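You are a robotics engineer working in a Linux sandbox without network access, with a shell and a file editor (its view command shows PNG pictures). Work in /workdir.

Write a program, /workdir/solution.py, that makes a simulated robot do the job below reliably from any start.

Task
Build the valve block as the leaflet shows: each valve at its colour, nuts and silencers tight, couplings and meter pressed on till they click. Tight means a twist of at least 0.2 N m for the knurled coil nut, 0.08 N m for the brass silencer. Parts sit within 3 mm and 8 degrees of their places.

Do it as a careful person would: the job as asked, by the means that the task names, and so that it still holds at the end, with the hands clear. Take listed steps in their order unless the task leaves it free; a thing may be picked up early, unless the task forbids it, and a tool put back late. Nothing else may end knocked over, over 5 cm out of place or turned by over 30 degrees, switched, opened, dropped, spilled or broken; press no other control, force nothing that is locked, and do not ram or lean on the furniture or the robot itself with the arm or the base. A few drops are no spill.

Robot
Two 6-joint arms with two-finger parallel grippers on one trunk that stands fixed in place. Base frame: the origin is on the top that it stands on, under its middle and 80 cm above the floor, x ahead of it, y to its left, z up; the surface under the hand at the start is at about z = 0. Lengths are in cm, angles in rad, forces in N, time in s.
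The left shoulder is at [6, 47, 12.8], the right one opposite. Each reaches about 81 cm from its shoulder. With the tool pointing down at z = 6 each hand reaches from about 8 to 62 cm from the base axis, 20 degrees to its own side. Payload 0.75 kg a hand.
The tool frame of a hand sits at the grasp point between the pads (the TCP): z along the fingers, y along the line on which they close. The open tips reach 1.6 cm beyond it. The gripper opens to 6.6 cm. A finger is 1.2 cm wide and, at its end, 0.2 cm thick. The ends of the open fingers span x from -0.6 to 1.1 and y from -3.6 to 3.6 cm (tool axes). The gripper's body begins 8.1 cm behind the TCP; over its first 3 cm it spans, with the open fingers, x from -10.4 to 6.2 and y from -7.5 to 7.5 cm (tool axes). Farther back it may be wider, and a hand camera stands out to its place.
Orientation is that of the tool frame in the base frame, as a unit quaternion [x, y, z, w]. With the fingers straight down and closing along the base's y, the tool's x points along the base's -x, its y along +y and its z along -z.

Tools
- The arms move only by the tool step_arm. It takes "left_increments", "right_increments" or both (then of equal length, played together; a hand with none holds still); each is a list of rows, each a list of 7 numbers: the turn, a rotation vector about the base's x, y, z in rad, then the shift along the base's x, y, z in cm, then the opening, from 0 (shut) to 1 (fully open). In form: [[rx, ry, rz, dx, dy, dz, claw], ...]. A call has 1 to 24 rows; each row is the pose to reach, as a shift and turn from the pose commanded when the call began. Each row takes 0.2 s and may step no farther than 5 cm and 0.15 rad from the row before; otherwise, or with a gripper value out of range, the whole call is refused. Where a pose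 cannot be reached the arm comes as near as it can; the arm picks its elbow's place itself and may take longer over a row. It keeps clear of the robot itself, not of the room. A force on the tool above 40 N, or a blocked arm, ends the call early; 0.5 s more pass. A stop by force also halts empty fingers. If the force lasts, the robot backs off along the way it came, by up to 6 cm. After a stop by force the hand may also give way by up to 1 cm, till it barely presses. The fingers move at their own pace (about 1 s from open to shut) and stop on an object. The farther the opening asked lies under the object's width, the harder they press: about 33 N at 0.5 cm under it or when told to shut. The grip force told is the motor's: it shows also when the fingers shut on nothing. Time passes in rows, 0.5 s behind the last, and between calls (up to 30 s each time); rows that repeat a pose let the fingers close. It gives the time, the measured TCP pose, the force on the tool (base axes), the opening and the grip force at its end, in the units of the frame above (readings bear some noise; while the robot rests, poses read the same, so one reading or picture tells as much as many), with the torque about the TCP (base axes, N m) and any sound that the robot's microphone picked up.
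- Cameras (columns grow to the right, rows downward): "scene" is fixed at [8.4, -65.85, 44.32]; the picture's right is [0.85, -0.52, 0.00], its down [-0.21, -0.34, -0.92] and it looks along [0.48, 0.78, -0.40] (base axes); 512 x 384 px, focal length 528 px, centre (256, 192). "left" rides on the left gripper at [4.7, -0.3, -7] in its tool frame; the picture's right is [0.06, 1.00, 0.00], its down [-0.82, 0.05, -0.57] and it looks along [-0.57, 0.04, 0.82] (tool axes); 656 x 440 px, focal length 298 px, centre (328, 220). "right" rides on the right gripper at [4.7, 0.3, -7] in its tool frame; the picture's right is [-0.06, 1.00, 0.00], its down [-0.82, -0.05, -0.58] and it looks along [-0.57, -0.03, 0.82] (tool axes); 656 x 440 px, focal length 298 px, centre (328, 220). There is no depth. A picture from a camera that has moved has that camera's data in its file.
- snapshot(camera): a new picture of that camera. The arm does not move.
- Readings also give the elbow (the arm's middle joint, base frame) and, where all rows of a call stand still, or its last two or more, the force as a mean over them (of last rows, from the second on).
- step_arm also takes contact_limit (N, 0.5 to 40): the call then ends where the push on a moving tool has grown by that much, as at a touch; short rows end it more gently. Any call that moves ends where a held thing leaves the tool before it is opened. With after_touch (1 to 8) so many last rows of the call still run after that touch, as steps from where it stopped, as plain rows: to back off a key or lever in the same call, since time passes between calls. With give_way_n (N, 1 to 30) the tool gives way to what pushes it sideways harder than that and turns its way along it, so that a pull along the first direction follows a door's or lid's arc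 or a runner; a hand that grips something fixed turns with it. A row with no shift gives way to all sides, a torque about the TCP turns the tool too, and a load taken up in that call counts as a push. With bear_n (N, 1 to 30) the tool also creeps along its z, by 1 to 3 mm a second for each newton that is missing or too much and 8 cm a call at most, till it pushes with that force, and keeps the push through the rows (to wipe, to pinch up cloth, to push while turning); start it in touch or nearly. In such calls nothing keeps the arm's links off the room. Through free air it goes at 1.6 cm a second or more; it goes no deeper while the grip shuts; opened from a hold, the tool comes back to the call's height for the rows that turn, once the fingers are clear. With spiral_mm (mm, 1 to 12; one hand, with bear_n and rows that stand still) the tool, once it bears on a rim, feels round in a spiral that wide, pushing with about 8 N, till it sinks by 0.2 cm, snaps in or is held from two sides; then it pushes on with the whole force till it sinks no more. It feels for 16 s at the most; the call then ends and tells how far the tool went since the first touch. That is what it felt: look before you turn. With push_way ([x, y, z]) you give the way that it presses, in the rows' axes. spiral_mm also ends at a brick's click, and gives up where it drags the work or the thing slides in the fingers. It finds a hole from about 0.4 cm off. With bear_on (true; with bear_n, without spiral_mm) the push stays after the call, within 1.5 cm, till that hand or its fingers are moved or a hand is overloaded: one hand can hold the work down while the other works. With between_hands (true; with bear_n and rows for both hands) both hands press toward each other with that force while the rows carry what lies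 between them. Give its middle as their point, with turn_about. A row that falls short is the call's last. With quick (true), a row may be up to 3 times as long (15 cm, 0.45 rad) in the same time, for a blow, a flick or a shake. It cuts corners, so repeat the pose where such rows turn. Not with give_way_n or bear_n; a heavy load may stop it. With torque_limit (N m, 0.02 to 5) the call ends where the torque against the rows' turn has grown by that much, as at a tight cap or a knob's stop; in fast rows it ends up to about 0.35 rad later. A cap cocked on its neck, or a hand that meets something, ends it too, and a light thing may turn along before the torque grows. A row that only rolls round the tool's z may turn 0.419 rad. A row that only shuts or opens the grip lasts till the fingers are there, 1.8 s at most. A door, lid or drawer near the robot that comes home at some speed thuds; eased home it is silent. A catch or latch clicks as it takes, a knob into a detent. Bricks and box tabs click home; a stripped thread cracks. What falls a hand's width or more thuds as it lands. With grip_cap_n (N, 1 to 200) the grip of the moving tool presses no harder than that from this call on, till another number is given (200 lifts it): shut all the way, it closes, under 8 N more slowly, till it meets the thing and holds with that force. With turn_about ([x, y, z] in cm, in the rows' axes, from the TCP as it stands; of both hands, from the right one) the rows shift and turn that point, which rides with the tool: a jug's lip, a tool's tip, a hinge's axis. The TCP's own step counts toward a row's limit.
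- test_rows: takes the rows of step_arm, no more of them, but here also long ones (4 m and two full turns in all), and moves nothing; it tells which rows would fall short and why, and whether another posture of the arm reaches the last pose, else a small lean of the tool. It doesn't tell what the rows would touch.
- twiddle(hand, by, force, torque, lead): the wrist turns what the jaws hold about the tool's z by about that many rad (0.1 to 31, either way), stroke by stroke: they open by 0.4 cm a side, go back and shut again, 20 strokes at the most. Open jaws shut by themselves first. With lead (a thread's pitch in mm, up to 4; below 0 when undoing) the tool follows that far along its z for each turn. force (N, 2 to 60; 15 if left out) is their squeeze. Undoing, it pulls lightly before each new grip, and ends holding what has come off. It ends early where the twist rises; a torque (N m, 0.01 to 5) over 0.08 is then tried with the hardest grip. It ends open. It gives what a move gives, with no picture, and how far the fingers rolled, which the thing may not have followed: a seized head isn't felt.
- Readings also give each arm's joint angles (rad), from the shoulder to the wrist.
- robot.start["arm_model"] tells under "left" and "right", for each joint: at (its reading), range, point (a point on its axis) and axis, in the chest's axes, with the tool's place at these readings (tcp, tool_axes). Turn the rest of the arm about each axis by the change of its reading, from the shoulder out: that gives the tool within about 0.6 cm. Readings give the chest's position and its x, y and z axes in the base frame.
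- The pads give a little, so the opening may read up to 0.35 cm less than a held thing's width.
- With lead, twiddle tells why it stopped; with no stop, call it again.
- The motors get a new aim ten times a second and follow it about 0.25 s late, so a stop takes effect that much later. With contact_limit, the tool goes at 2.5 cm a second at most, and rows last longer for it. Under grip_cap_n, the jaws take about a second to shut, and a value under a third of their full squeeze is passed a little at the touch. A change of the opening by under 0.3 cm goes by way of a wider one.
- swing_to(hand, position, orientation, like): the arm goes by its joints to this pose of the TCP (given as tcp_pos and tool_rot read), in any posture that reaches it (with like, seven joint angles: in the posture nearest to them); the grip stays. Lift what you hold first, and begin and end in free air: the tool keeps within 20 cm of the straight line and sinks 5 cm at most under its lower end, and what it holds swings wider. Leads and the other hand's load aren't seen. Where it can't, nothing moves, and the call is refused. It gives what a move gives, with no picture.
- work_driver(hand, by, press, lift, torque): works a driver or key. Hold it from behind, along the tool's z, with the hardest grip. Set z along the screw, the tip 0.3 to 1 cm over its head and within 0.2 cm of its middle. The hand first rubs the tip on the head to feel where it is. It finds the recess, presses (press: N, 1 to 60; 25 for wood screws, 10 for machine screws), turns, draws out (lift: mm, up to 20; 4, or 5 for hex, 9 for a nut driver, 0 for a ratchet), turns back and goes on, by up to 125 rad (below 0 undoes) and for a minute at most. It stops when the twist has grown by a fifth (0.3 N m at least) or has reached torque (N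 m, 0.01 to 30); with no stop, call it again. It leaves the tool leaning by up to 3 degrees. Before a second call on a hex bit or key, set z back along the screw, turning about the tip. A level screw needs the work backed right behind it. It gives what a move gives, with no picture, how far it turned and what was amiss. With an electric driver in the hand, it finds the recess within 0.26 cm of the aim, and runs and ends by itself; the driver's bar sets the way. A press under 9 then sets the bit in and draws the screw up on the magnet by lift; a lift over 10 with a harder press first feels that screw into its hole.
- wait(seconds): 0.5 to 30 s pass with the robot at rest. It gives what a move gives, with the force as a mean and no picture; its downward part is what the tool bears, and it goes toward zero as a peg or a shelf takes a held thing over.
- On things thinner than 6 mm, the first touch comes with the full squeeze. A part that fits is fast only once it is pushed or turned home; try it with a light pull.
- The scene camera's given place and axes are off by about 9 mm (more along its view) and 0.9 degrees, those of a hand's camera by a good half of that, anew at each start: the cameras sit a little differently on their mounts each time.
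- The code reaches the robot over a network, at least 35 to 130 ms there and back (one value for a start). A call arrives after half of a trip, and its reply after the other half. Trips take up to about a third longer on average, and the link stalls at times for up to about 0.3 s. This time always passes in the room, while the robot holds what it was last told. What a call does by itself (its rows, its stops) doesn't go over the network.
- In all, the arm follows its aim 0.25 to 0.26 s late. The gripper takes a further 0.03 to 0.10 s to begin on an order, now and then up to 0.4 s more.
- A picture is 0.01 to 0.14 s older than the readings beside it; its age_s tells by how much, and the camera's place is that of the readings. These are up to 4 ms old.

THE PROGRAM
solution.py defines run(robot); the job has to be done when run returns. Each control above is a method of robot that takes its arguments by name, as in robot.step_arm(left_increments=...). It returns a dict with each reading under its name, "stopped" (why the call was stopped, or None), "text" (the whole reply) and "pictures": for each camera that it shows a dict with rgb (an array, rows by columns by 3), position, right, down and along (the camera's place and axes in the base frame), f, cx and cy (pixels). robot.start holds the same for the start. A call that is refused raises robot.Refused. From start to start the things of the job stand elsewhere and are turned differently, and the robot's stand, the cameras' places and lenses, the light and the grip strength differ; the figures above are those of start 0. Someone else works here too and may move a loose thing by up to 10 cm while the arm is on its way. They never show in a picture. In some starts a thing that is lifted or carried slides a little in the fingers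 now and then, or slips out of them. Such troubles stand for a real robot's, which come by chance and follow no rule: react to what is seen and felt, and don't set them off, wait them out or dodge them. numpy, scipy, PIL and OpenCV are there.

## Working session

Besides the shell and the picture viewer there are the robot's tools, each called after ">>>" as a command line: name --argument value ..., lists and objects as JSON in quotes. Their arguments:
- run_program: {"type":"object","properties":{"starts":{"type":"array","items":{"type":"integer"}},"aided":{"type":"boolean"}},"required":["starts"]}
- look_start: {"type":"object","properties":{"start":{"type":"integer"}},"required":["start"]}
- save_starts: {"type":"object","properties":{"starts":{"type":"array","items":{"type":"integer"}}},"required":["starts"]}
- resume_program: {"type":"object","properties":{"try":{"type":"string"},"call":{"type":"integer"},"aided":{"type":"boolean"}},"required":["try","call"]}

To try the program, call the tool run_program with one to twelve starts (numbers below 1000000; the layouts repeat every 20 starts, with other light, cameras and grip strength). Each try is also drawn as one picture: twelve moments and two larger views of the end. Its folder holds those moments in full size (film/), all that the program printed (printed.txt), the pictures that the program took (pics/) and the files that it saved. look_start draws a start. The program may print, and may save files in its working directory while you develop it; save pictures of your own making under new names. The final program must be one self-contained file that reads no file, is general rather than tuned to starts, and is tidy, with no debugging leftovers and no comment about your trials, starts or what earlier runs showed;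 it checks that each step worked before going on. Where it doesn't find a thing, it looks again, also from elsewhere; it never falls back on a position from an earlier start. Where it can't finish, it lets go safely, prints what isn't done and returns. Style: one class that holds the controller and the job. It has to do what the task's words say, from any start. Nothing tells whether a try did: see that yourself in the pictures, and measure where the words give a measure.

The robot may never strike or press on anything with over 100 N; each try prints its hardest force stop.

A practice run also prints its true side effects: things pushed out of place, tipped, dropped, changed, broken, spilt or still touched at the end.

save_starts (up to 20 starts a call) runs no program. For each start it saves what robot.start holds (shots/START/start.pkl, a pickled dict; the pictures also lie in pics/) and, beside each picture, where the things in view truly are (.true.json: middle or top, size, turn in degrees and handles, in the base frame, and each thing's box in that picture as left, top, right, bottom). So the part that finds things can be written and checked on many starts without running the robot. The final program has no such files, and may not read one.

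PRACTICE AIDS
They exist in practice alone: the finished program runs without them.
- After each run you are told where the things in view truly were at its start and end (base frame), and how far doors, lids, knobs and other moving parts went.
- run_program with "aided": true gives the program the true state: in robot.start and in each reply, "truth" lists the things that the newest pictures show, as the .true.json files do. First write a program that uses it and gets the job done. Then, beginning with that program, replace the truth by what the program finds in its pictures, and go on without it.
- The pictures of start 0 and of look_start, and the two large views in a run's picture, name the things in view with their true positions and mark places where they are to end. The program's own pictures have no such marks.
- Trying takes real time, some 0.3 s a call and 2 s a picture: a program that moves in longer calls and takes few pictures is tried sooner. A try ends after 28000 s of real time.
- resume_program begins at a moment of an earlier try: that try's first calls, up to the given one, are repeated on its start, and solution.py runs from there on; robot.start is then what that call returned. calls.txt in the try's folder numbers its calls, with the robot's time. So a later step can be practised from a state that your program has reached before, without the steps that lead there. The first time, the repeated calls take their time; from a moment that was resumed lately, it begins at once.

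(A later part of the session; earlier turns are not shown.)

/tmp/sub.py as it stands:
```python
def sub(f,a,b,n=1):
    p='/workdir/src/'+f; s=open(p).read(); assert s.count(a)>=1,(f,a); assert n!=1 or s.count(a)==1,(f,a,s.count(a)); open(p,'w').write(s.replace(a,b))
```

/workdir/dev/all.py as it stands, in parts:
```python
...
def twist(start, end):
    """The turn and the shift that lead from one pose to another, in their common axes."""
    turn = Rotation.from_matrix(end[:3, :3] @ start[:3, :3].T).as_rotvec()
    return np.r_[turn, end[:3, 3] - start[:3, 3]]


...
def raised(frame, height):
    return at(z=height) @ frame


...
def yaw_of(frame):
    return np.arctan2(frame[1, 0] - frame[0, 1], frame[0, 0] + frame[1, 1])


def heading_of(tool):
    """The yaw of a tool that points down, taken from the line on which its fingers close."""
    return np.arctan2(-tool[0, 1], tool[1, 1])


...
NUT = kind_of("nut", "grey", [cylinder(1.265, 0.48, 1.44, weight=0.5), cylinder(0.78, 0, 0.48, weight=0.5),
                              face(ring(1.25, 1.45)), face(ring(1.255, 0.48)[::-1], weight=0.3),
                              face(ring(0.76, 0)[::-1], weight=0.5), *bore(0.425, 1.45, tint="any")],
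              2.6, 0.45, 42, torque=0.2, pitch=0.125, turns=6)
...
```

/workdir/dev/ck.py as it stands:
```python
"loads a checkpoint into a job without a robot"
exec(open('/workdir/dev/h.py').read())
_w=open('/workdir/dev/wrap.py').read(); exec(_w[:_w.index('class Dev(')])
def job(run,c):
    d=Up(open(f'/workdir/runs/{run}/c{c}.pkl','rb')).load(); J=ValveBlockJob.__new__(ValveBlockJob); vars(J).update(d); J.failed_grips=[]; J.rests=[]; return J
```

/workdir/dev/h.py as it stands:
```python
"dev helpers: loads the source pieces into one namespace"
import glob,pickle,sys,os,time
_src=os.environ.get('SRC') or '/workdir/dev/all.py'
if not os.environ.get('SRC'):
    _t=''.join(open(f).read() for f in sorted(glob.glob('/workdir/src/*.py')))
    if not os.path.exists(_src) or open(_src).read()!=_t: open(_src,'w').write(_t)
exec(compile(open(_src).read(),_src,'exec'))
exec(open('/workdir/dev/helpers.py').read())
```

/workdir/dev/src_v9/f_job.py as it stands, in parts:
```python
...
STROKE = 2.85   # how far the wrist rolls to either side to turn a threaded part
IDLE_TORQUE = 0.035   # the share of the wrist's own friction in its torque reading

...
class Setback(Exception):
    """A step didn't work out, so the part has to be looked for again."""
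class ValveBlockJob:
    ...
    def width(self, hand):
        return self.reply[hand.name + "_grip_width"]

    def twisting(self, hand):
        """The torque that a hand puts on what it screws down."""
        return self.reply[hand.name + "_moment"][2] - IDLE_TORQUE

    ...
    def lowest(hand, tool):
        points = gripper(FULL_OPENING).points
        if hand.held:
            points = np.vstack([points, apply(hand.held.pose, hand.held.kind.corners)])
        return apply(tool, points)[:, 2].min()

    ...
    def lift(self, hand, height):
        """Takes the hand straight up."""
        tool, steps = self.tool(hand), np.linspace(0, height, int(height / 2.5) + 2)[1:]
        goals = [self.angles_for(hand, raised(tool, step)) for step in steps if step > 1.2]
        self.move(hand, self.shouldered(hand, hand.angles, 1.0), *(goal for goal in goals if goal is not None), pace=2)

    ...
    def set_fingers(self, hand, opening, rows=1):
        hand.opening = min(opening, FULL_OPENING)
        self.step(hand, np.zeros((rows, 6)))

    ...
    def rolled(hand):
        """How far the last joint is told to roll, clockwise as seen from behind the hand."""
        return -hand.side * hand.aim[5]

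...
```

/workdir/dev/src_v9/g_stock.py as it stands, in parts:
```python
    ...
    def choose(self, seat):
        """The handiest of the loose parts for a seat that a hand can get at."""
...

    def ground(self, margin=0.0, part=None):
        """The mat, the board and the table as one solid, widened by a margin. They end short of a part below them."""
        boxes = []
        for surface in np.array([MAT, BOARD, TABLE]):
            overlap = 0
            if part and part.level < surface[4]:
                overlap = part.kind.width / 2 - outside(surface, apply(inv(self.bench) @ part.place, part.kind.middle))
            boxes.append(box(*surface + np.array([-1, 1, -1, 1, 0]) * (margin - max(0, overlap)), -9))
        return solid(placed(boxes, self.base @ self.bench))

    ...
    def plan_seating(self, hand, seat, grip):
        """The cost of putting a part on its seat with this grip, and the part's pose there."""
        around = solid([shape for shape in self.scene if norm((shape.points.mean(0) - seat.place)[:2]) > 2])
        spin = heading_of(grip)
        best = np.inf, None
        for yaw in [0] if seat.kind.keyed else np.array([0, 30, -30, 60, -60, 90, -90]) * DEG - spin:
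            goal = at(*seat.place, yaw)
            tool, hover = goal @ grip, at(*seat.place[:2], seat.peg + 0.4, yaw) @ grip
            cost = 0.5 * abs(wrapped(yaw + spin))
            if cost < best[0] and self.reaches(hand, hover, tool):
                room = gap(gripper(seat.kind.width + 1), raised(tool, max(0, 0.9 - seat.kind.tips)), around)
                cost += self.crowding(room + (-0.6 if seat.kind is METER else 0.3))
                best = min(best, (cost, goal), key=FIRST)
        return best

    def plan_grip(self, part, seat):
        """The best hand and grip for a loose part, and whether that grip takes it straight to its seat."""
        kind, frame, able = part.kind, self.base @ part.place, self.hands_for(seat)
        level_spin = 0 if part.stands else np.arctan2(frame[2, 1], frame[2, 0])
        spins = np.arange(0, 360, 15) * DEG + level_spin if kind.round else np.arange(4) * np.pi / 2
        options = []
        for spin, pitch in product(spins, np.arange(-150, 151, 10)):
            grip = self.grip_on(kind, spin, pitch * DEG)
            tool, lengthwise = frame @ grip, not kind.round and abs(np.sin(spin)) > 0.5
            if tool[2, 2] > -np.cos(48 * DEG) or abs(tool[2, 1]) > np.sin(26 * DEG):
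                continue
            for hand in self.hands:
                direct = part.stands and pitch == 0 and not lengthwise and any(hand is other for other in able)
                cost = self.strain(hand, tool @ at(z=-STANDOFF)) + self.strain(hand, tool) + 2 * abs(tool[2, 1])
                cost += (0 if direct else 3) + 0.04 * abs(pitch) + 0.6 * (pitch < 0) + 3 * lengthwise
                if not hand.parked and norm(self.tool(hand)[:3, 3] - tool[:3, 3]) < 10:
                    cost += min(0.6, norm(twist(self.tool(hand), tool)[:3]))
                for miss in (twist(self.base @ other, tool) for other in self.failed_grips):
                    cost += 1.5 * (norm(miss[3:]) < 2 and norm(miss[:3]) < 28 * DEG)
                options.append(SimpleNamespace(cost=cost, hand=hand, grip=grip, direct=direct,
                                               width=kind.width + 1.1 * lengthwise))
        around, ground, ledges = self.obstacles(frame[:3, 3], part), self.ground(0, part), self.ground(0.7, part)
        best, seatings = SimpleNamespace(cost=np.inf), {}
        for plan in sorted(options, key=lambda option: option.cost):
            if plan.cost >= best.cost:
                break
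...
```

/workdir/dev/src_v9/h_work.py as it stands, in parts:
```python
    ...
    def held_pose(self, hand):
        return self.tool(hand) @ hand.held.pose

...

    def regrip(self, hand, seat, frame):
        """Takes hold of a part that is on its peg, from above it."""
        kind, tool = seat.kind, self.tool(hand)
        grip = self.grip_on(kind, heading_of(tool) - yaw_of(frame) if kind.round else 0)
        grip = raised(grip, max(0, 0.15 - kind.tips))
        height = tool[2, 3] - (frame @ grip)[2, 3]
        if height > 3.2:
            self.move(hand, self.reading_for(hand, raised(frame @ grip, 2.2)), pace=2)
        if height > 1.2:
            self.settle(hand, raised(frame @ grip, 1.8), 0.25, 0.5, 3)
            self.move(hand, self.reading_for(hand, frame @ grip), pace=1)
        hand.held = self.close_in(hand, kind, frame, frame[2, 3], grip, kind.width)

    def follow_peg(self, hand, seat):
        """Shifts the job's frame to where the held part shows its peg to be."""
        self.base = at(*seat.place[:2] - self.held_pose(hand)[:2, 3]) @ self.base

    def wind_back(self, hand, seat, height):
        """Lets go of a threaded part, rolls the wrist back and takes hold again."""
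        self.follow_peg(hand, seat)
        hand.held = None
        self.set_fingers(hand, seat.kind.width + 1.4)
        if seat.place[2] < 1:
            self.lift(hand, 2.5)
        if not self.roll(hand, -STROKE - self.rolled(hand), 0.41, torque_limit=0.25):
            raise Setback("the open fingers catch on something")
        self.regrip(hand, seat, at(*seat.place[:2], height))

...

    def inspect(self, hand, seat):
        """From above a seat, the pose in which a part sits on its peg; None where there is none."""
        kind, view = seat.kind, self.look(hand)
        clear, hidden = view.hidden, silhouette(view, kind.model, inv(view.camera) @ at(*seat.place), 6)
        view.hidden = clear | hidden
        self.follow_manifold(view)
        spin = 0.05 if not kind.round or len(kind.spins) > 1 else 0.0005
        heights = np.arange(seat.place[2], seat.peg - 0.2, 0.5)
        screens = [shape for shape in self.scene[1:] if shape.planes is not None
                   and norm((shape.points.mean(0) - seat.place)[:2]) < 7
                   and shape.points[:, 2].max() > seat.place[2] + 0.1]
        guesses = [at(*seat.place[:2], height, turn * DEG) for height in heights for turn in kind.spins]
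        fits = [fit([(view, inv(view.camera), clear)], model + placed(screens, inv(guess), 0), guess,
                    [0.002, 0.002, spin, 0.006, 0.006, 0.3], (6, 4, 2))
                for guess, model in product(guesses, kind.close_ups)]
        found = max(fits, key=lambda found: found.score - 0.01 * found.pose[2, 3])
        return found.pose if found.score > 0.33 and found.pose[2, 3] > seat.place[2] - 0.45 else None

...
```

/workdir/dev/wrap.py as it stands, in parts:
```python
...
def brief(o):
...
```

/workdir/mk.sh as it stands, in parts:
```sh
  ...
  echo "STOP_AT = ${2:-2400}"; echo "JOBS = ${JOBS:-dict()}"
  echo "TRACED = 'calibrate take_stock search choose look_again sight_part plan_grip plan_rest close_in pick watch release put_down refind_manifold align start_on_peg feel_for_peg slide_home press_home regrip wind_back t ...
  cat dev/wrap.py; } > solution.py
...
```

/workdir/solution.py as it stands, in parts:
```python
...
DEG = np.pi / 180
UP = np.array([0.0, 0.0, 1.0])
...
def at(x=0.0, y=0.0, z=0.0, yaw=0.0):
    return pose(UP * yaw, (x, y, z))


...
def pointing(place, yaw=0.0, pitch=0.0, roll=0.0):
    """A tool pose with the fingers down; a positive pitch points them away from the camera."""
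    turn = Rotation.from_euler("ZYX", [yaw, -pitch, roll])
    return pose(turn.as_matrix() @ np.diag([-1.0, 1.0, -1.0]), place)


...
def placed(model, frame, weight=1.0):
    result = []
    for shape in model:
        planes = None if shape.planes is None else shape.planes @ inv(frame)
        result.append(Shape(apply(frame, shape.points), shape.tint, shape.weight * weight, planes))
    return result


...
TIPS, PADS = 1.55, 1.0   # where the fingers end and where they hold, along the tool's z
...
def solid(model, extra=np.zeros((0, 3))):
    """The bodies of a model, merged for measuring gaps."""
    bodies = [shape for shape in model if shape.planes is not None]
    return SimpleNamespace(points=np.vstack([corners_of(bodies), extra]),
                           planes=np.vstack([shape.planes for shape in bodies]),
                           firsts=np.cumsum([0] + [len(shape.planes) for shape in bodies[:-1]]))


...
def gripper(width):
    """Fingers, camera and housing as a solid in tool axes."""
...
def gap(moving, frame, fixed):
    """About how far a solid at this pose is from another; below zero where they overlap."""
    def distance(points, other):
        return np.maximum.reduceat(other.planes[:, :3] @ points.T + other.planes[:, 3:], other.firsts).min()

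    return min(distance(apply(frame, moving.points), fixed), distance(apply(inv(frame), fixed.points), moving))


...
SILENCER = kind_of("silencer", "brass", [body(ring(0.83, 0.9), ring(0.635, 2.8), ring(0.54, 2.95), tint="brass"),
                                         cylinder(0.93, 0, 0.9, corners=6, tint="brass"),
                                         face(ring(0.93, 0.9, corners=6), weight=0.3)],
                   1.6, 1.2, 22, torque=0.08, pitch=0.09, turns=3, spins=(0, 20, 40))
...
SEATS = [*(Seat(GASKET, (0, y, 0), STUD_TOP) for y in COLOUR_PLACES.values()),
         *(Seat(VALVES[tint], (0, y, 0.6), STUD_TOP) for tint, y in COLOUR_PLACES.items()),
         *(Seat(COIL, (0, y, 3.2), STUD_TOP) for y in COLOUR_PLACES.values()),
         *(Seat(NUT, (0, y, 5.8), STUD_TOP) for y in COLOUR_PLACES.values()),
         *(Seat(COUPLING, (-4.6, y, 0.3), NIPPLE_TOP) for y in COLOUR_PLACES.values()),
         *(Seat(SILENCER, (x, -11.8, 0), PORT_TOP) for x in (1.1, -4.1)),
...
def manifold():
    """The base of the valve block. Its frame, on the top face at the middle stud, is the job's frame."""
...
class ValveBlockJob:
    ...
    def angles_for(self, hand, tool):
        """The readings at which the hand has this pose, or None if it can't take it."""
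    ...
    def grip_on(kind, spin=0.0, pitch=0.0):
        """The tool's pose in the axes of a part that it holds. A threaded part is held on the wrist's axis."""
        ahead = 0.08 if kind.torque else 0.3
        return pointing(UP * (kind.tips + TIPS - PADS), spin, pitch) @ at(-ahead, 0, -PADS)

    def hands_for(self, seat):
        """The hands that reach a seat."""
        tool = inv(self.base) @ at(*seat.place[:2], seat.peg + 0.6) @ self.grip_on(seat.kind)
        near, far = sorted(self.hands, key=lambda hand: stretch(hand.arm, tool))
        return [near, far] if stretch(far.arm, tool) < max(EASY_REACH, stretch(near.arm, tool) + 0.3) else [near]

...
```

```bash
cd /workdir && grep -E "PROBE|close_in \{" runs/025_start712/trace.txt | cut -c1-150
```

```text
  53   80.2     = close_in {kind=gasket pose=<0.26 0.00 1.22 y0 t0.0> width=3.10} 
  80  115.5     = close_in {kind=blue valve pose=<0.23 0.00 2.38 y0 t0.0> width=3.12} 
 108  159.5     = close_in {kind=coil pose=<0.33 0.00 2.48 y15 t0.0> width=2.88} 
 130  187.7     = close_in {kind=nut pose=<0.19 -0.00 2.01 y1 t10.0> width=2.44} 
 144  209.9     = close_in {kind=nut pose=<0.14 -0.00 1.76 y30 t0.0> width=2.46} 
 165  235.0     = close_in {kind=nut pose=<0.10 0.00 1.94 y-131 t0.0> width=2.46} 
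 174  250.1     = close_in {kind=nut pose=<0.06 0.00 1.97 y-131 t0.0> width=2.46} 
 179  261.1     = close_in {kind=nut pose=<0.10 -0.00 1.98 y-131 t0.0> width=2.48} 
 184  272.3     = close_in {kind=nut pose=<0.20 0.00 1.92 y-131 t0.0> width=2.48} 
 189  283.3     = close_in {kind=nut pose=<0.07 0.00 2.13 y-131 t0.0> width=2.50} 
 195  295.1     = close_in {kind=nut pose=<0.12 0.00 1.99 y-131 t0.0> width=2.50} 
 203  308.3     = close_in {kind=nut pose=<0.23 -0.00 1.81 y-131 t0.0> width=2.44} 
 211  315.9     = close_in {kind=nut pose=<0.09 0.00 1.96 y-131 t0.0> width=2.44} 
 211  315.9  PROBE normal grip
 214  321.8  PROBE 0 aim -2.74 q -2.75 Mz 0.0 [0.06, -0.01] w 2.44 y-63.0 t0 foot 5.80 None
 217  327.7  PROBE 1 aim -2.64 q -2.65 Mz 0.04 [0.03, 0.0] w 2.44 y-68.0 t0 foot 5.80 None
 220  333.6  PROBE 2 aim -2.54 q -2.55 Mz 0.05 [0.02, 0.04] w 2.44 y-74.0 t0 foot 5.80 None
 223  339.5  PROBE 3 aim -2.44 q -2.46 Mz 0.05 [0.06, 0.04] w 2.44 y-79.0 t0 foot 5.80 None
 226  345.5  PROBE 4 aim -2.34 q -2.36 Mz 0.05 [0.02, 0.1] w 2.44 y-85.0 t0 foot 5.80 None
 229  351.4  PROBE 5 aim -2.24 q -2.25 Mz 0.07 [0.07, 0.07] w 2.44 y-91.0 t0 foot 5.80 None
 232  357.3  PROBE 6 aim -2.14 q -2.16 Mz 0.09 [0.06, 0.07] w 2.44 y-96.0 t0 foot 5.80 None
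 235  363.2  PROBE 7 aim -2.04 q -2.06 Mz 0.11 [0.06, 0.05] w 2.44 y-102.0 t0 foot 5.80 None
 238  369.2  PROBE 8 aim -1.94 q -1.96 Mz 0.13 [0.11, 0.1] w 2.44 y-108.0 t0 foot 5.80 None
 241  375.1  PROBE 9 aim -1.84 q -1.86 Mz 0.15 [0.08, 0.12] w 2.44 y-113.0 t0 foot 5.80 None
 244  381.0  PROBE 10 aim -1.74 q -1.77 Mz 0.19 [0.11, 0.07] w 2.44 y-118.0 t0 foot 5.80 None
 247  386.9  PROBE 11 aim -1.64 q -1.67 Mz 0.21 [0.17, 0.09] w 2.44 y-122.0 t0 foot 5.80 None
 250  392.8  PROBE 12 aim -1.54 q -1.58 Mz 0.24 [0.17, 0.12] w 2.44 y-126.0 t0 foot 5.80 None
 253  398.8  PROBE 13 aim -1.44 q -1.48 Mz 0.18 [0.15, 0.17] w 2.46 y-127.0 t0 foot 5.80 None
 256  404.7  PROBE 14 aim -1.34 q -1.37 Mz 0.18 [0.15, 0.12] w 2.48 y-128.0 t0 foot 5.80 None
 259  410.6  PROBE 15 aim -1.24 q -1.27 Mz 0.18 [0.14, 0.11] w 2.44 y-129.0 t0 foot 5.80 None
 277  425.8   = close_in {kind=nut pose=<0.31 -0.00 1.72 y-131 t0.0> width=2.50} 
 277  425.8  PROBE firm grip
 280  431.7  PROBE 0 aim -2.73 q -2.74 Mz 0.07 [0.07, 0.06] w 2.46 y-129.0 t0 foot 5.80 None
 283  437.6  PROBE 1 aim -2.63 q -2.65 Mz 0.14 [0.13, 0.11] w 2.44 y-129.0 t0 foot 5.80 None
 286  443.5  PROBE 2 aim -2.53 q -2.56 Mz 0.25 [0.21, 0.11] w 2.44 y-130.0 t0 foot 5.80 None
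 289  449.5  PROBE 3 aim -2.43 q -2.46 Mz 0.2 [0.18, 0.12] w 2.48 y-131.0 t0 foot 5.80 None
 292  455.4  PROBE 4 aim -2.33 q -2.36 Mz 0.19 [0.16, 0.14] w 2.5 y-131.0 t0 foot 5.80 None
 295  461.3  PROBE 5 aim -2.23 q -2.25 Mz 0.15 [0.12, 0.11] w 2.48 y-131.0 t0 foot 5.80 None
 298  467.2  PROBE 6 aim -2.13 q -2.15 Mz 0.07 [-0.01, -0.03] w 2.46 y-131.0 t0 foot 5.80 None
 301  473.1  PROBE 7 aim -2.03 q -2.06 Mz 0.15 [0.18, 0.12] w 2.44 y-131.0 t0 foot 5.80 None
 304  479.1  PROBE 8 aim -1.93 q -1.96 Mz 0.22 [0.2, 0.14] w 2.46 y-132.0 t0 foot 5.80 None
 307  485.1  PROBE 9 aim -1.83 q -1.86 Mz 0.21 [0.18, 0.18] w 2.48 y-133.0 t0 foot 5.80 None
 310  491.1  PROBE 10 aim -1.73 q -1.76 Mz 0.15 [0.18, 0.11] w 2.5 y-133.0 t0 foot 5.80 None
 313  497.0  PROBE 11 aim -1.63 q -1.65 Mz 0.12 [0.11, 0.08] w 2.48 y-133.0 t0 foot 5.80 None
 316  502.9  PROBE 12 aim -1.53 q -1.55 Mz 0.05 [0.1, 0.03] w 2.44 y-133.0 t0 foot 5.80 None
 319  508.8  PROBE 13 aim -1.43 q -1.46 Mz 0.2 [0.15, 0.1] w 2.44 y-134.0 t0 foot 5.80 None
 328  522.9     = close_in {kind=silencer pose=<0.09 0.00 2.61 y-12 t0.0> width=1.44} 
 352  550.5     = close_in {kind=silencer pose=<0.22 0.00 2.68 y-170 t0.0> width=1.40} 
 361  566.8     = close_in {kind=silencer pose=<0.02 0.00 2.71 y-143 t0.0> width=1.42} 
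 369  582.0     = close_in {kind=silencer pose=<0.12 0.00 2.66 y-178 t0.0> width=1.42} 
 378  597.1     = close_in {kind=silencer pose=<0.06 0.00 2.57 y-133 t0.0> width=1.44} 
 378  597.1  PROBE normal grip
 381  603.1  PROBE 0 aim -2.74 q -2.76 Mz 0.07 [0.05, 0.04] w 1.44 y98.0 t0 foot -2.20 None
 384  609.0  PROBE 1 aim -2.64 q -2.66 Mz 0.04 [0.05, 0.06] w 1.44 y98.0 t0 foot -2.20 None
 387  615.1  PROBE 2 aim -2.54 q -2.56 Mz 0.11 [0.08, 0.09] w 1.44 y98.0 t0 foot -2.20 None
 390  621.0  PROBE 3 aim -2.44 q -2.47 Mz 0.13 [0.06, 0.07] w 1.44 y98.0 t0 foot -2.20 None
 393  626.9  PROBE 4 aim -2.34 q -2.36 Mz 0.16 [0.09, 0.1] w 1.44 y98.0 t0 foot -2.20 None
 396  632.9  PROBE 5 aim -2.24 q -2.26 Mz 0.18 [0.13, 0.13] w 1.44 y98.0 t0 foot -2.20 None
 399  639.0  PROBE 6 aim -2.14 q -2.16 Mz 0.07 [0.08, 0.1] w 1.44 y98.0 t0 foot -2.20 None
 402  644.9  PROBE 7 aim -2.04 q -2.05 Mz 0.06 [0.04, 0.09] w 1.44 y98.0 t0 foot -2.20 None
 405  650.9  PROBE 8 aim -1.94 q -1.96 Mz 0.21 [0.14, 0.15] w 1.44 y98.0 t0 foot -2.20 None
 408  656.8  PROBE 9 aim -1.84 q -1.85 Mz 0.11 [0.01, 0.03] w 1.44 y98.0 t0 foot -2.20 None
 411  662.7  PROBE 10 aim -1.74 q -1.75 Mz 0.12 [0.08, 0.05] w 1.44 y98.0 t0 foot -2.20 None
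 414  668.6  PROBE 11 aim -1.64 q -1.66 Mz 0.17 [0.21, 0.12] w 1.44 y98.0 t0 foot -2.20 None
 417  674.6  PROBE 12 aim -1.54 q -1.56 Mz 0.16 [0.13, 0.1] w 1.44 y98.0 t0 foot -2.20 None
 420  680.5  PROBE 13 aim -1.44 q -1.44 Mz 0.03 [0.04, 0.0] w 1.44 y98.0 t0 foot -2.20 None
 423  686.4  PROBE 14 aim -1.34 q -1.35 Mz 0.04 [0.05, 0.04] w 1.44 y98.0 t0 foot -2.20 None
 426  692.3  PROBE 15 aim -1.24 q -1.25 Mz 0.06 [0.08, 0.07] w 1.44 y98.0 t0 foot -2.20 None
 436  701.9   = close_in {kind=silencer pose=<0.37 0.00 1.91 y164 t0.0> width=1.72} 
 436  701.9  PROBE firm grip
 439  707.8  PROBE 0 aim -2.09 q -2.09 Mz -0.01 [-0.02, -0.01] w 1.66 y98.0 t0 foot -2.20 None
 442  713.7  PROBE 1 aim -1.99 q -1.98 Mz -0.04 [-0.04, 0.01] w 1.58 y98.0 t0 foot -2.20 None
 445  719.6  PROBE 2 aim -1.89 q -1.91 Mz 0.24 [0.2, 0.27] w 1.56 y98.0 t0 foot -2.20 None
 448  725.5  PROBE 3 aim -1.79 q -1.81 Mz 0.23 [0.22, 0.24] w 1.56 y98.0 t0 foot -2.20 None
 451  731.5  PROBE 4 aim -1.69 q -1.72 Mz 0.32 [0.28, 0.27] w 1.58 y98.0 t0 foot -2.20 None
 454  737.4  PROBE 5 aim -1.59 q -1.62 Mz 0.36 [0.29, 0.29] w 1.64 y98.0 t0 foot -2.20 None
 457  743.3  PROBE 6 aim -1.49 q -1.51 Mz 0.29 [0.33, 0.28] w 1.72 y98.0 t0 foot -2.20 None
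```

```bash
cd /workdir && cp dev/final_v9.py solution.py && grep -E "^ (25[0-1]|44[3-6]|39[3-4]) .*step" runs/025_start712/trace.txt | cut -c1-170; python - <<'E'
exec(open('/workdir/dev/ck.py').read())
scene=manifold()
for s in SEATS[:17]: scene+=placed(s.kind.model,at(*s.place))
for seat in SEATS[15:17]:
    around=solid([sh for sh in scene[2:] if sh.planes is not None and norm((sh.points.mean(0)-seat.place)[:2])>2])
    print(seat.place); H=np.arange(-180,180,20); print(' '*22,*(f'{h:5d}' for h in H))
    for tips,ahead in ((1.2,.08),(.5,.08),(.3,.38)):
        for w in (3.0,1.7):
            print(f'tips {tips} ahead {ahead} w {w}',*(f'{gap(gripper(w),at(*seat.place)@pointing(UP*(tips+TIPS-PADS),h*DEG)@at(-ahead,0,-PADS),around):5.1f}' for h in H))
for run in sorted(glob.glob('/workdir/runs/022_*')):
    try: J=job(run.split('/')[-1],15)
    except Exception: continue
    out=[]
    for seat in SEATS[15:17]:
        h=J.hands_for(seat)[0]; a=J.angles_for(h,at(*seat.place)@J.grip_on(SILENCER)); out.append((h.name[0],round(float(-h.side*a[5]),2)))
    print(run[-3:],out,end='; ')
E
```

```text
 251  394.6  step r 6  <0.09 5.97 7.77 y150 t0.9> F [2.9, 4.7, 4.5] Mz 0.18 w 2.46 g 22.1 y-127.0 t0 foot 5.80 q6 -1.48/-1.44  
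 394  628.7  step r 6  <-4.11 -11.75 2.59 y-169 t0.5> F [1.2, 0.7, 5.9] Mz 0.18 w 1.44 g 21.8 y98.0 t0 foot -2.20 q6 -2.26/-2.24  
 443  715.5  step r 6  <-4.63 -11.83 1.94 y172 t0.3> F [0.2, 2.3, -1.8] Mz 0.24 w 1.56 g 22.3 y98.0 t0 foot -2.20 q6 -1.91/-1.89  
 446  721.4  step r 6  <-4.66 -11.84 1.94 y167 t0.3> F [2.3, 4.9, -1.1] Mz 0.23 w 1.56 g 22.0 y98.0 t0 foot -2.20 q6 -1.81/-1.79  
(1.1, -11.8, 0)
                        -180  -160  -140  -120  -100   -80   -60   -40   -20     0    20    40    60    80   100   120   140   160
tips 1.2 ahead 0.08 w 3.0   0.1   0.1  -0.3   0.3   1.0   1.0   1.0   0.4  -0.3   0.1   0.1   0.1   0.7   1.6   1.8   1.6   0.8   0.1
tips 1.2 ahead 0.08 w 1.7   0.2   0.3   0.1   0.3   1.0   1.0   1.0   0.4   0.1   0.4   0.2   0.1   0.7   1.6   1.9   1.6   0.8   0.1
tips 0.5 ahead 0.08 w 3.0  -0.5  -0.3  -0.4   0.3   0.5   0.5   0.4   0.4  -0.4  -0.3  -0.5  -0.5   0.7   1.4   1.6   1.5   0.8  -0.5
tips 0.5 ahead 0.08 w 1.7   0.1   0.1  -0.2   0.2   0.5   0.5   0.4   0.3  -0.2   0.1   0.1  -0.4   0.7   1.5   1.9   1.5   0.8  -0.4
tips 0.3 ahead 0.38 w 3.0  -0.6  -0.5  -0.4   0.6   0.3   0.3   0.4   0.7  -0.4  -0.5  -0.5  -0.7   0.4   1.2   1.5   1.2   0.5  -0.7
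tips 0.3 ahead 0.38 w 1.7   0.1   0.1  -0.3   0.5   0.3   0.3   0.4   0.6  -0.2   0.1   0.1  -0.4   0.4   1.2   1.5   1.2   0.5  -0.4
(-4.1, -11.8, 0)
                        -180  -160  -140  -120  -100   -80   -60   -40   -20     0    20    40    60    80   100   120   140   160
tips 1.2 ahead 0.08 w 3.0   0.4   1.0   0.9   1.0   1.0   0.8   0.5   0.7   0.5   0.4   1.9   2.4   2.3   1.8   1.3   0.2   0.7   0.5
tips 1.2 ahead 0.08 w 1.7   0.6   1.0   0.9   1.0   1.0   0.9   0.7   1.4   1.1   0.6   1.9   2.5   2.5   2.2   1.3   0.7   1.4   1.1
tips 0.5 ahead 0.08 w 3.0   0.4   0.7   0.5   0.4   0.5   0.8   0.2   0.7   0.5   0.4   1.7   2.2   2.0   1.6   1.0   0.2   0.7   0.5
tips 0.5 ahead 0.08 w 1.7   0.6   0.7   0.5   0.4   0.5   0.9   0.7   1.1   0.9   0.6   1.9   2.5   2.4   1.9   1.0   0.7   1.1   1.1
tips 0.3 ahead 0.38 w 3.0   0.6   0.7   0.3   0.3   0.4   1.0   0.3   0.7   0.5   0.2   1.6   1.9   1.8   1.5   0.7   0.1   0.7   0.5
tips 0.3 ahead 0.38 w 1.7   0.8   0.7   0.3   0.3   0.4   1.1   0.7   1.1   0.9   0.5   1.6   2.2   2.1   2.0   0.7   0.6   1.1   1.0
600 [('r', 0.97), ('r', 1.06)]; 601 [('r', 0.92), ('r', 1.02)]; 602 [('r', 0.77), ('r', 0.87)]; 603 [('r', 0.93), ('r', 1.01)]; 605 [('r', 1.09), ('r', 1.18)]; 606 [('r', 0.65), ('r', 0.74)]; 607 [('r', 0.84), ('r', 0.93)]; 608 [('r', 1.09), ('r', 1.19)]; 611 [('r', 1.14), ('r', 1.3)]; 613 [('r', 0.95), ('r', 1.05)]; 617 [('r', 0.75), ('r', 0.85)]; 619 [('r', 1.01), ('r', 1.15)]; 
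```

```bash
cd /workdir && python - <<'E'
exec(open('/tmp/sub.py').read())
sub('f_job.py','''IDLE_TORQUE = 0.035''','''SHORT_STROKE = 1.4   # how far it rolls in all while it holds a silencer by the hexagon
TO_HEXAGON = at(-0.17, 0, 0.75)   # from the usual grip on a silencer to that one, in tool axes
IDLE_TORQUE = 0.035''')
sub('g_stock.py','''    def ground(self, margin=0.0, part=None):''','''    def neighbours(self, seat):
        """What stands on the manifold round a seat, as one solid."""
        return solid([shape for shape in self.scene[1:] if norm((shape.points.mean(0) - seat.place)[:2]) > 2])

    def ground(self, margin=0.0, part=None):''')
sub('g_stock.py','''        around = solid([shape for shape in self.scene if norm((shape.points.mean(0) - seat.place)[:2]) > 2])
        spin = heading_of(grip)
''','''        around, spin = self.neighbours(seat), heading_of(grip)
''')
sub('g_stock.py','''                if not hand.parked and norm(self.tool(hand)[:3, 3] - tool[:3, 3]) < 10:
                    cost += min(0.6, norm(twist(self.tool(hand), tool)[:3]))
''','''                way = twist(self.tool(hand), tool)
                cost += 0.6 if hand.parked or norm(way[3:]) > 10 else min(0.6, norm(way[:3]))
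''')
sub('g_stock.py','''    def plan_grip(self, part, seat):''','''    def plan_short_stroke(self, hand, seat):
        """The roll of the wrist from which a short stroke at a silencer's hexagon has the most room."""
        around, shape = self.neighbours(seat), gripper(seat.kind.width + 1.4)
        heading = heading_of(self.tool(hand)) + self.rolled(hand)

        def room(start):
            return min(gap(shape, at(*seat.place) @ self.grip_on(seat.kind, heading - roll) @ TO_HEXAGON, around)
                       for roll in np.linspace(start, start + SHORT_STROKE, 7))

        return max(np.arange(-STROKE, STROKE - SHORT_STROKE, 0.1), key=room)

    def plan_grip(self, part, seat):''')
sub('h_work.py','''    def regrip(self, hand, seat, frame):
        """Takes hold of a part that is on its peg, from above it."""
        kind, tool = seat.kind, self.tool(hand)
        grip = self.grip_on(kind, heading_of(tool) - yaw_of(frame) if kind.round else 0)
        grip = raised(grip, max(0, 0.15 - kind.tips))
''','''    def regrip(self, hand, seat, frame, by_hexagon=False):
        """Takes hold of a part that is on its peg, from above it."""
        kind, tool = seat.kind, self.tool(hand)
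        grip = self.grip_on(kind, heading_of(tool) - yaw_of(frame) if kind.round else 0)
        grip = grip @ TO_HEXAGON if by_hexagon else raised(grip, max(0, 0.15 - kind.tips))
''')
s=open('/workdir/src/h_work.py').read()
a,b=s.index('    def wind_back('),s.index('    def inspect(')
s=s[:a]+'''    def wind_back(self, hand, seat, height, by_hexagon):
        """Lets go of a threaded part, rolls the wrist back and takes hold again."""
        self.follow_peg(hand, seat)
        hand.held = None
        self.set_fingers(hand, seat.kind.width + 1.4)
        if seat.kind is SILENCER:
            self.lift(hand, max(2.5, 3.6 - self.lowest(hand, self.tool(hand))))
        start = self.plan_short_stroke(hand, seat) if by_hexagon else -STROKE
        if not self.roll(hand, start - self.rolled(hand), 0.41, torque_limit=0.25):
            raise Setback("the open fingers catch on something")
        self.regrip(hand, seat, at(*seat.place[:2], height), by_hexagon)

    def tighten(self, hand, needed, end):
        """Turns on in small steps while the torque grows; gives the highest torque that the part has borne."""
        torques = []
        while len(torques) < 9 and self.rolled(hand) < end + 0.12:
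            self.roll(hand, 0.04 + 0.25 * needed, 0.05, still=3)
            torques.append(self.twisting(hand))
            if len(torques) > 1 and (np.mean(torques[-2:]) > needed + 0.03 or max(torques[-2:]) < 0.025):
                break
        return max((np.mean(pair) for pair in zip(torques, torques[1:])), default=0)

    def stroke(self, hand, needed, end, pace):
        """Turns the held part till the wrist has rolled to an end; gives the torque that it has borne, if any."""
        slight = 0.02 + 0.4 * needed
        for _ in range(4):
            ran = self.roll(hand, end - self.rolled(hand), pace, torque_limit=0.04 + 0.55 * needed)
            if abs(self.width(hand) - hand.held.width) > 0.3:
                raise Setback("the fingers slide off it")
            borne = 0 if ran and self.twisting(hand) < slight else self.tighten(hand, needed, end)
            if borne > slight:
                return borne
            if self.rolled(hand) > end - 2 * pace:
                break
        return 0

    def screw_home(self, hand, seat):
        """Screws the held part down stroke by stroke; tells whether it is tight.

        The pads slip on a silencer's taper, so once it is snug it is tightened by its hexagon, with a margin.
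        A nut that feels tight before its thread is used up has to feel so again in a fresh grip.
        """
        kind, turns, snug, by_hexagon = seat.kind, 0, False, False
        height = np.clip(self.held_pose(hand)[2, 3], seat.place[2], seat.peg - 0.44)
        for _ in range(14):
            start, needed = self.rolled(hand), kind.torque * (1.5 if by_hexagon else 1)
            borne = self.stroke(hand, needed, *((start + SHORT_STROKE, 0.1) if by_hexagon else (STROKE, 0.245)))
            turns += (self.rolled(hand) - start) / (2 * np.pi)
            used_up = turns > kind.turns - 0.1
            if borne > needed + 0.01 and (snug or used_up and kind is NUT):
                self.follow_peg(hand, seat)
                return True
            snug = used_up or borne > 0
            by_hexagon = snug and kind is SILENCER
            self.wind_back(hand, seat, max(seat.place[2], height - kind.pitch * turns), by_hexagon)
        return False

'''+s[b:]
open('/workdir/src/h_work.py','w').write(s)
E
python tools/lint.py | grep -E "no attr|^call|never used|lines"; python - <<'E'
exec(open('/workdir/dev/ck.py').read())
for run in ('022_start600','022_start611'):
  for c in (15,16):
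    J=job(run,c); seat=SEATS[c]; h=J.hands_for(seat)[0]
    h.angles=h.aim=J.angles_for(h,at(*seat.place)@J.grip_on(SILENCER,-1.5)); t=time.time(); r=J.plan_short_stroke(h,seat)
    print(c,round(r,2),'heading',round((heading_of(J.tool(h))+J.rolled(h)-r)/DEG),round(time.time()-t,2),J.lowest(h,J.tool(h)))
    print(brief(J.plan_grip(J.choose(seat),seat)))
E
sed -i 's/wind_back tighten is_stuck/wind_back tighten stroke is_stuck/' mk.sh
JOBS='{s:[1,4,7,10,13,15,16] for s in range(700,740)}' ./mk.sh - 800; python -c "import solution"
```

```text
lines 1824 longest 120
15 -1.45 heading 139 0.93 1.2199981216122977
{cost=0.97 hand=right grip=<0.08 0.02 2.75 y15 t0.0> direct=True width=1.60 opening=3.60 room=2.00}
16 -0.55 heading 94 0.84 1.2199988390823777
{cost=0.68 hand=right grip=<0.08 0.02 2.75 y15 t0.0> direct=True width=1.60 opening=3.60 room=4.57}
15 -1.35 heading 142 0.48 1.2200005180220646
{cost=1.00 hand=right grip=<0.08 0.02 2.75 y15 t0.0> direct=True width=1.60 opening=3.60 room=2.67}
16 -0.35 heading 95 0.81 1.220002219487145
{cost=0.97 hand=right grip=<-0.00 -0.08 2.75 y-90 t0.0> direct=True width=1.60 opening=3.60 room=1.20}
```

```bash
cd /workdir; ls runs | tail -5; cat mk.sh; wc -l src/*.py; md5sum solution.py dev/final_v9.py
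```

```text
024_start712
024_start713
024_start714
024_start717
025_start712
#!/bin/bash
# usage: mk.sh [resume.pkl] [stop_at]
cd /workdir
{ cat src/*.py
  echo; echo "RESUME = $( [ -n "$1" ] && [ "$1" != - ] && echo "'/workdir/runs/$1.pkl'" || echo None )"
  echo "STOP_AT = ${2:-2400}"; echo "JOBS = ${JOBS:-dict()}"
  echo "TRACED = 'calibrate take_stock search choose look_again sight_part plan_grip plan_rest close_in pick watch release put_down refind_manifold align start_on_peg feel_for_peg slide_home press_home regrip wind_back tighten stroke is_stuck screw_home inspect return_to bring fill let_go park'.split()"
  cat dev/wrap.py; } > solution.py
python -c "import ast;ast.parse(open('/workdir/solution.py').read())"
   76 src/a_geo.py
  168 src/b_fit.py
   70 src/c_arm.py
  147 src/d_models.py
  253 src/e_find.py
  383 src/f_job.py
  291 src/g_stock.py
  436 src/h_work.py
 1824 total
abc23204f29095621a6a6df77e88f68a  solution.py
3e86ca7ac342d8beecf59a2fcef5a7df  dev/final_v9.py
```

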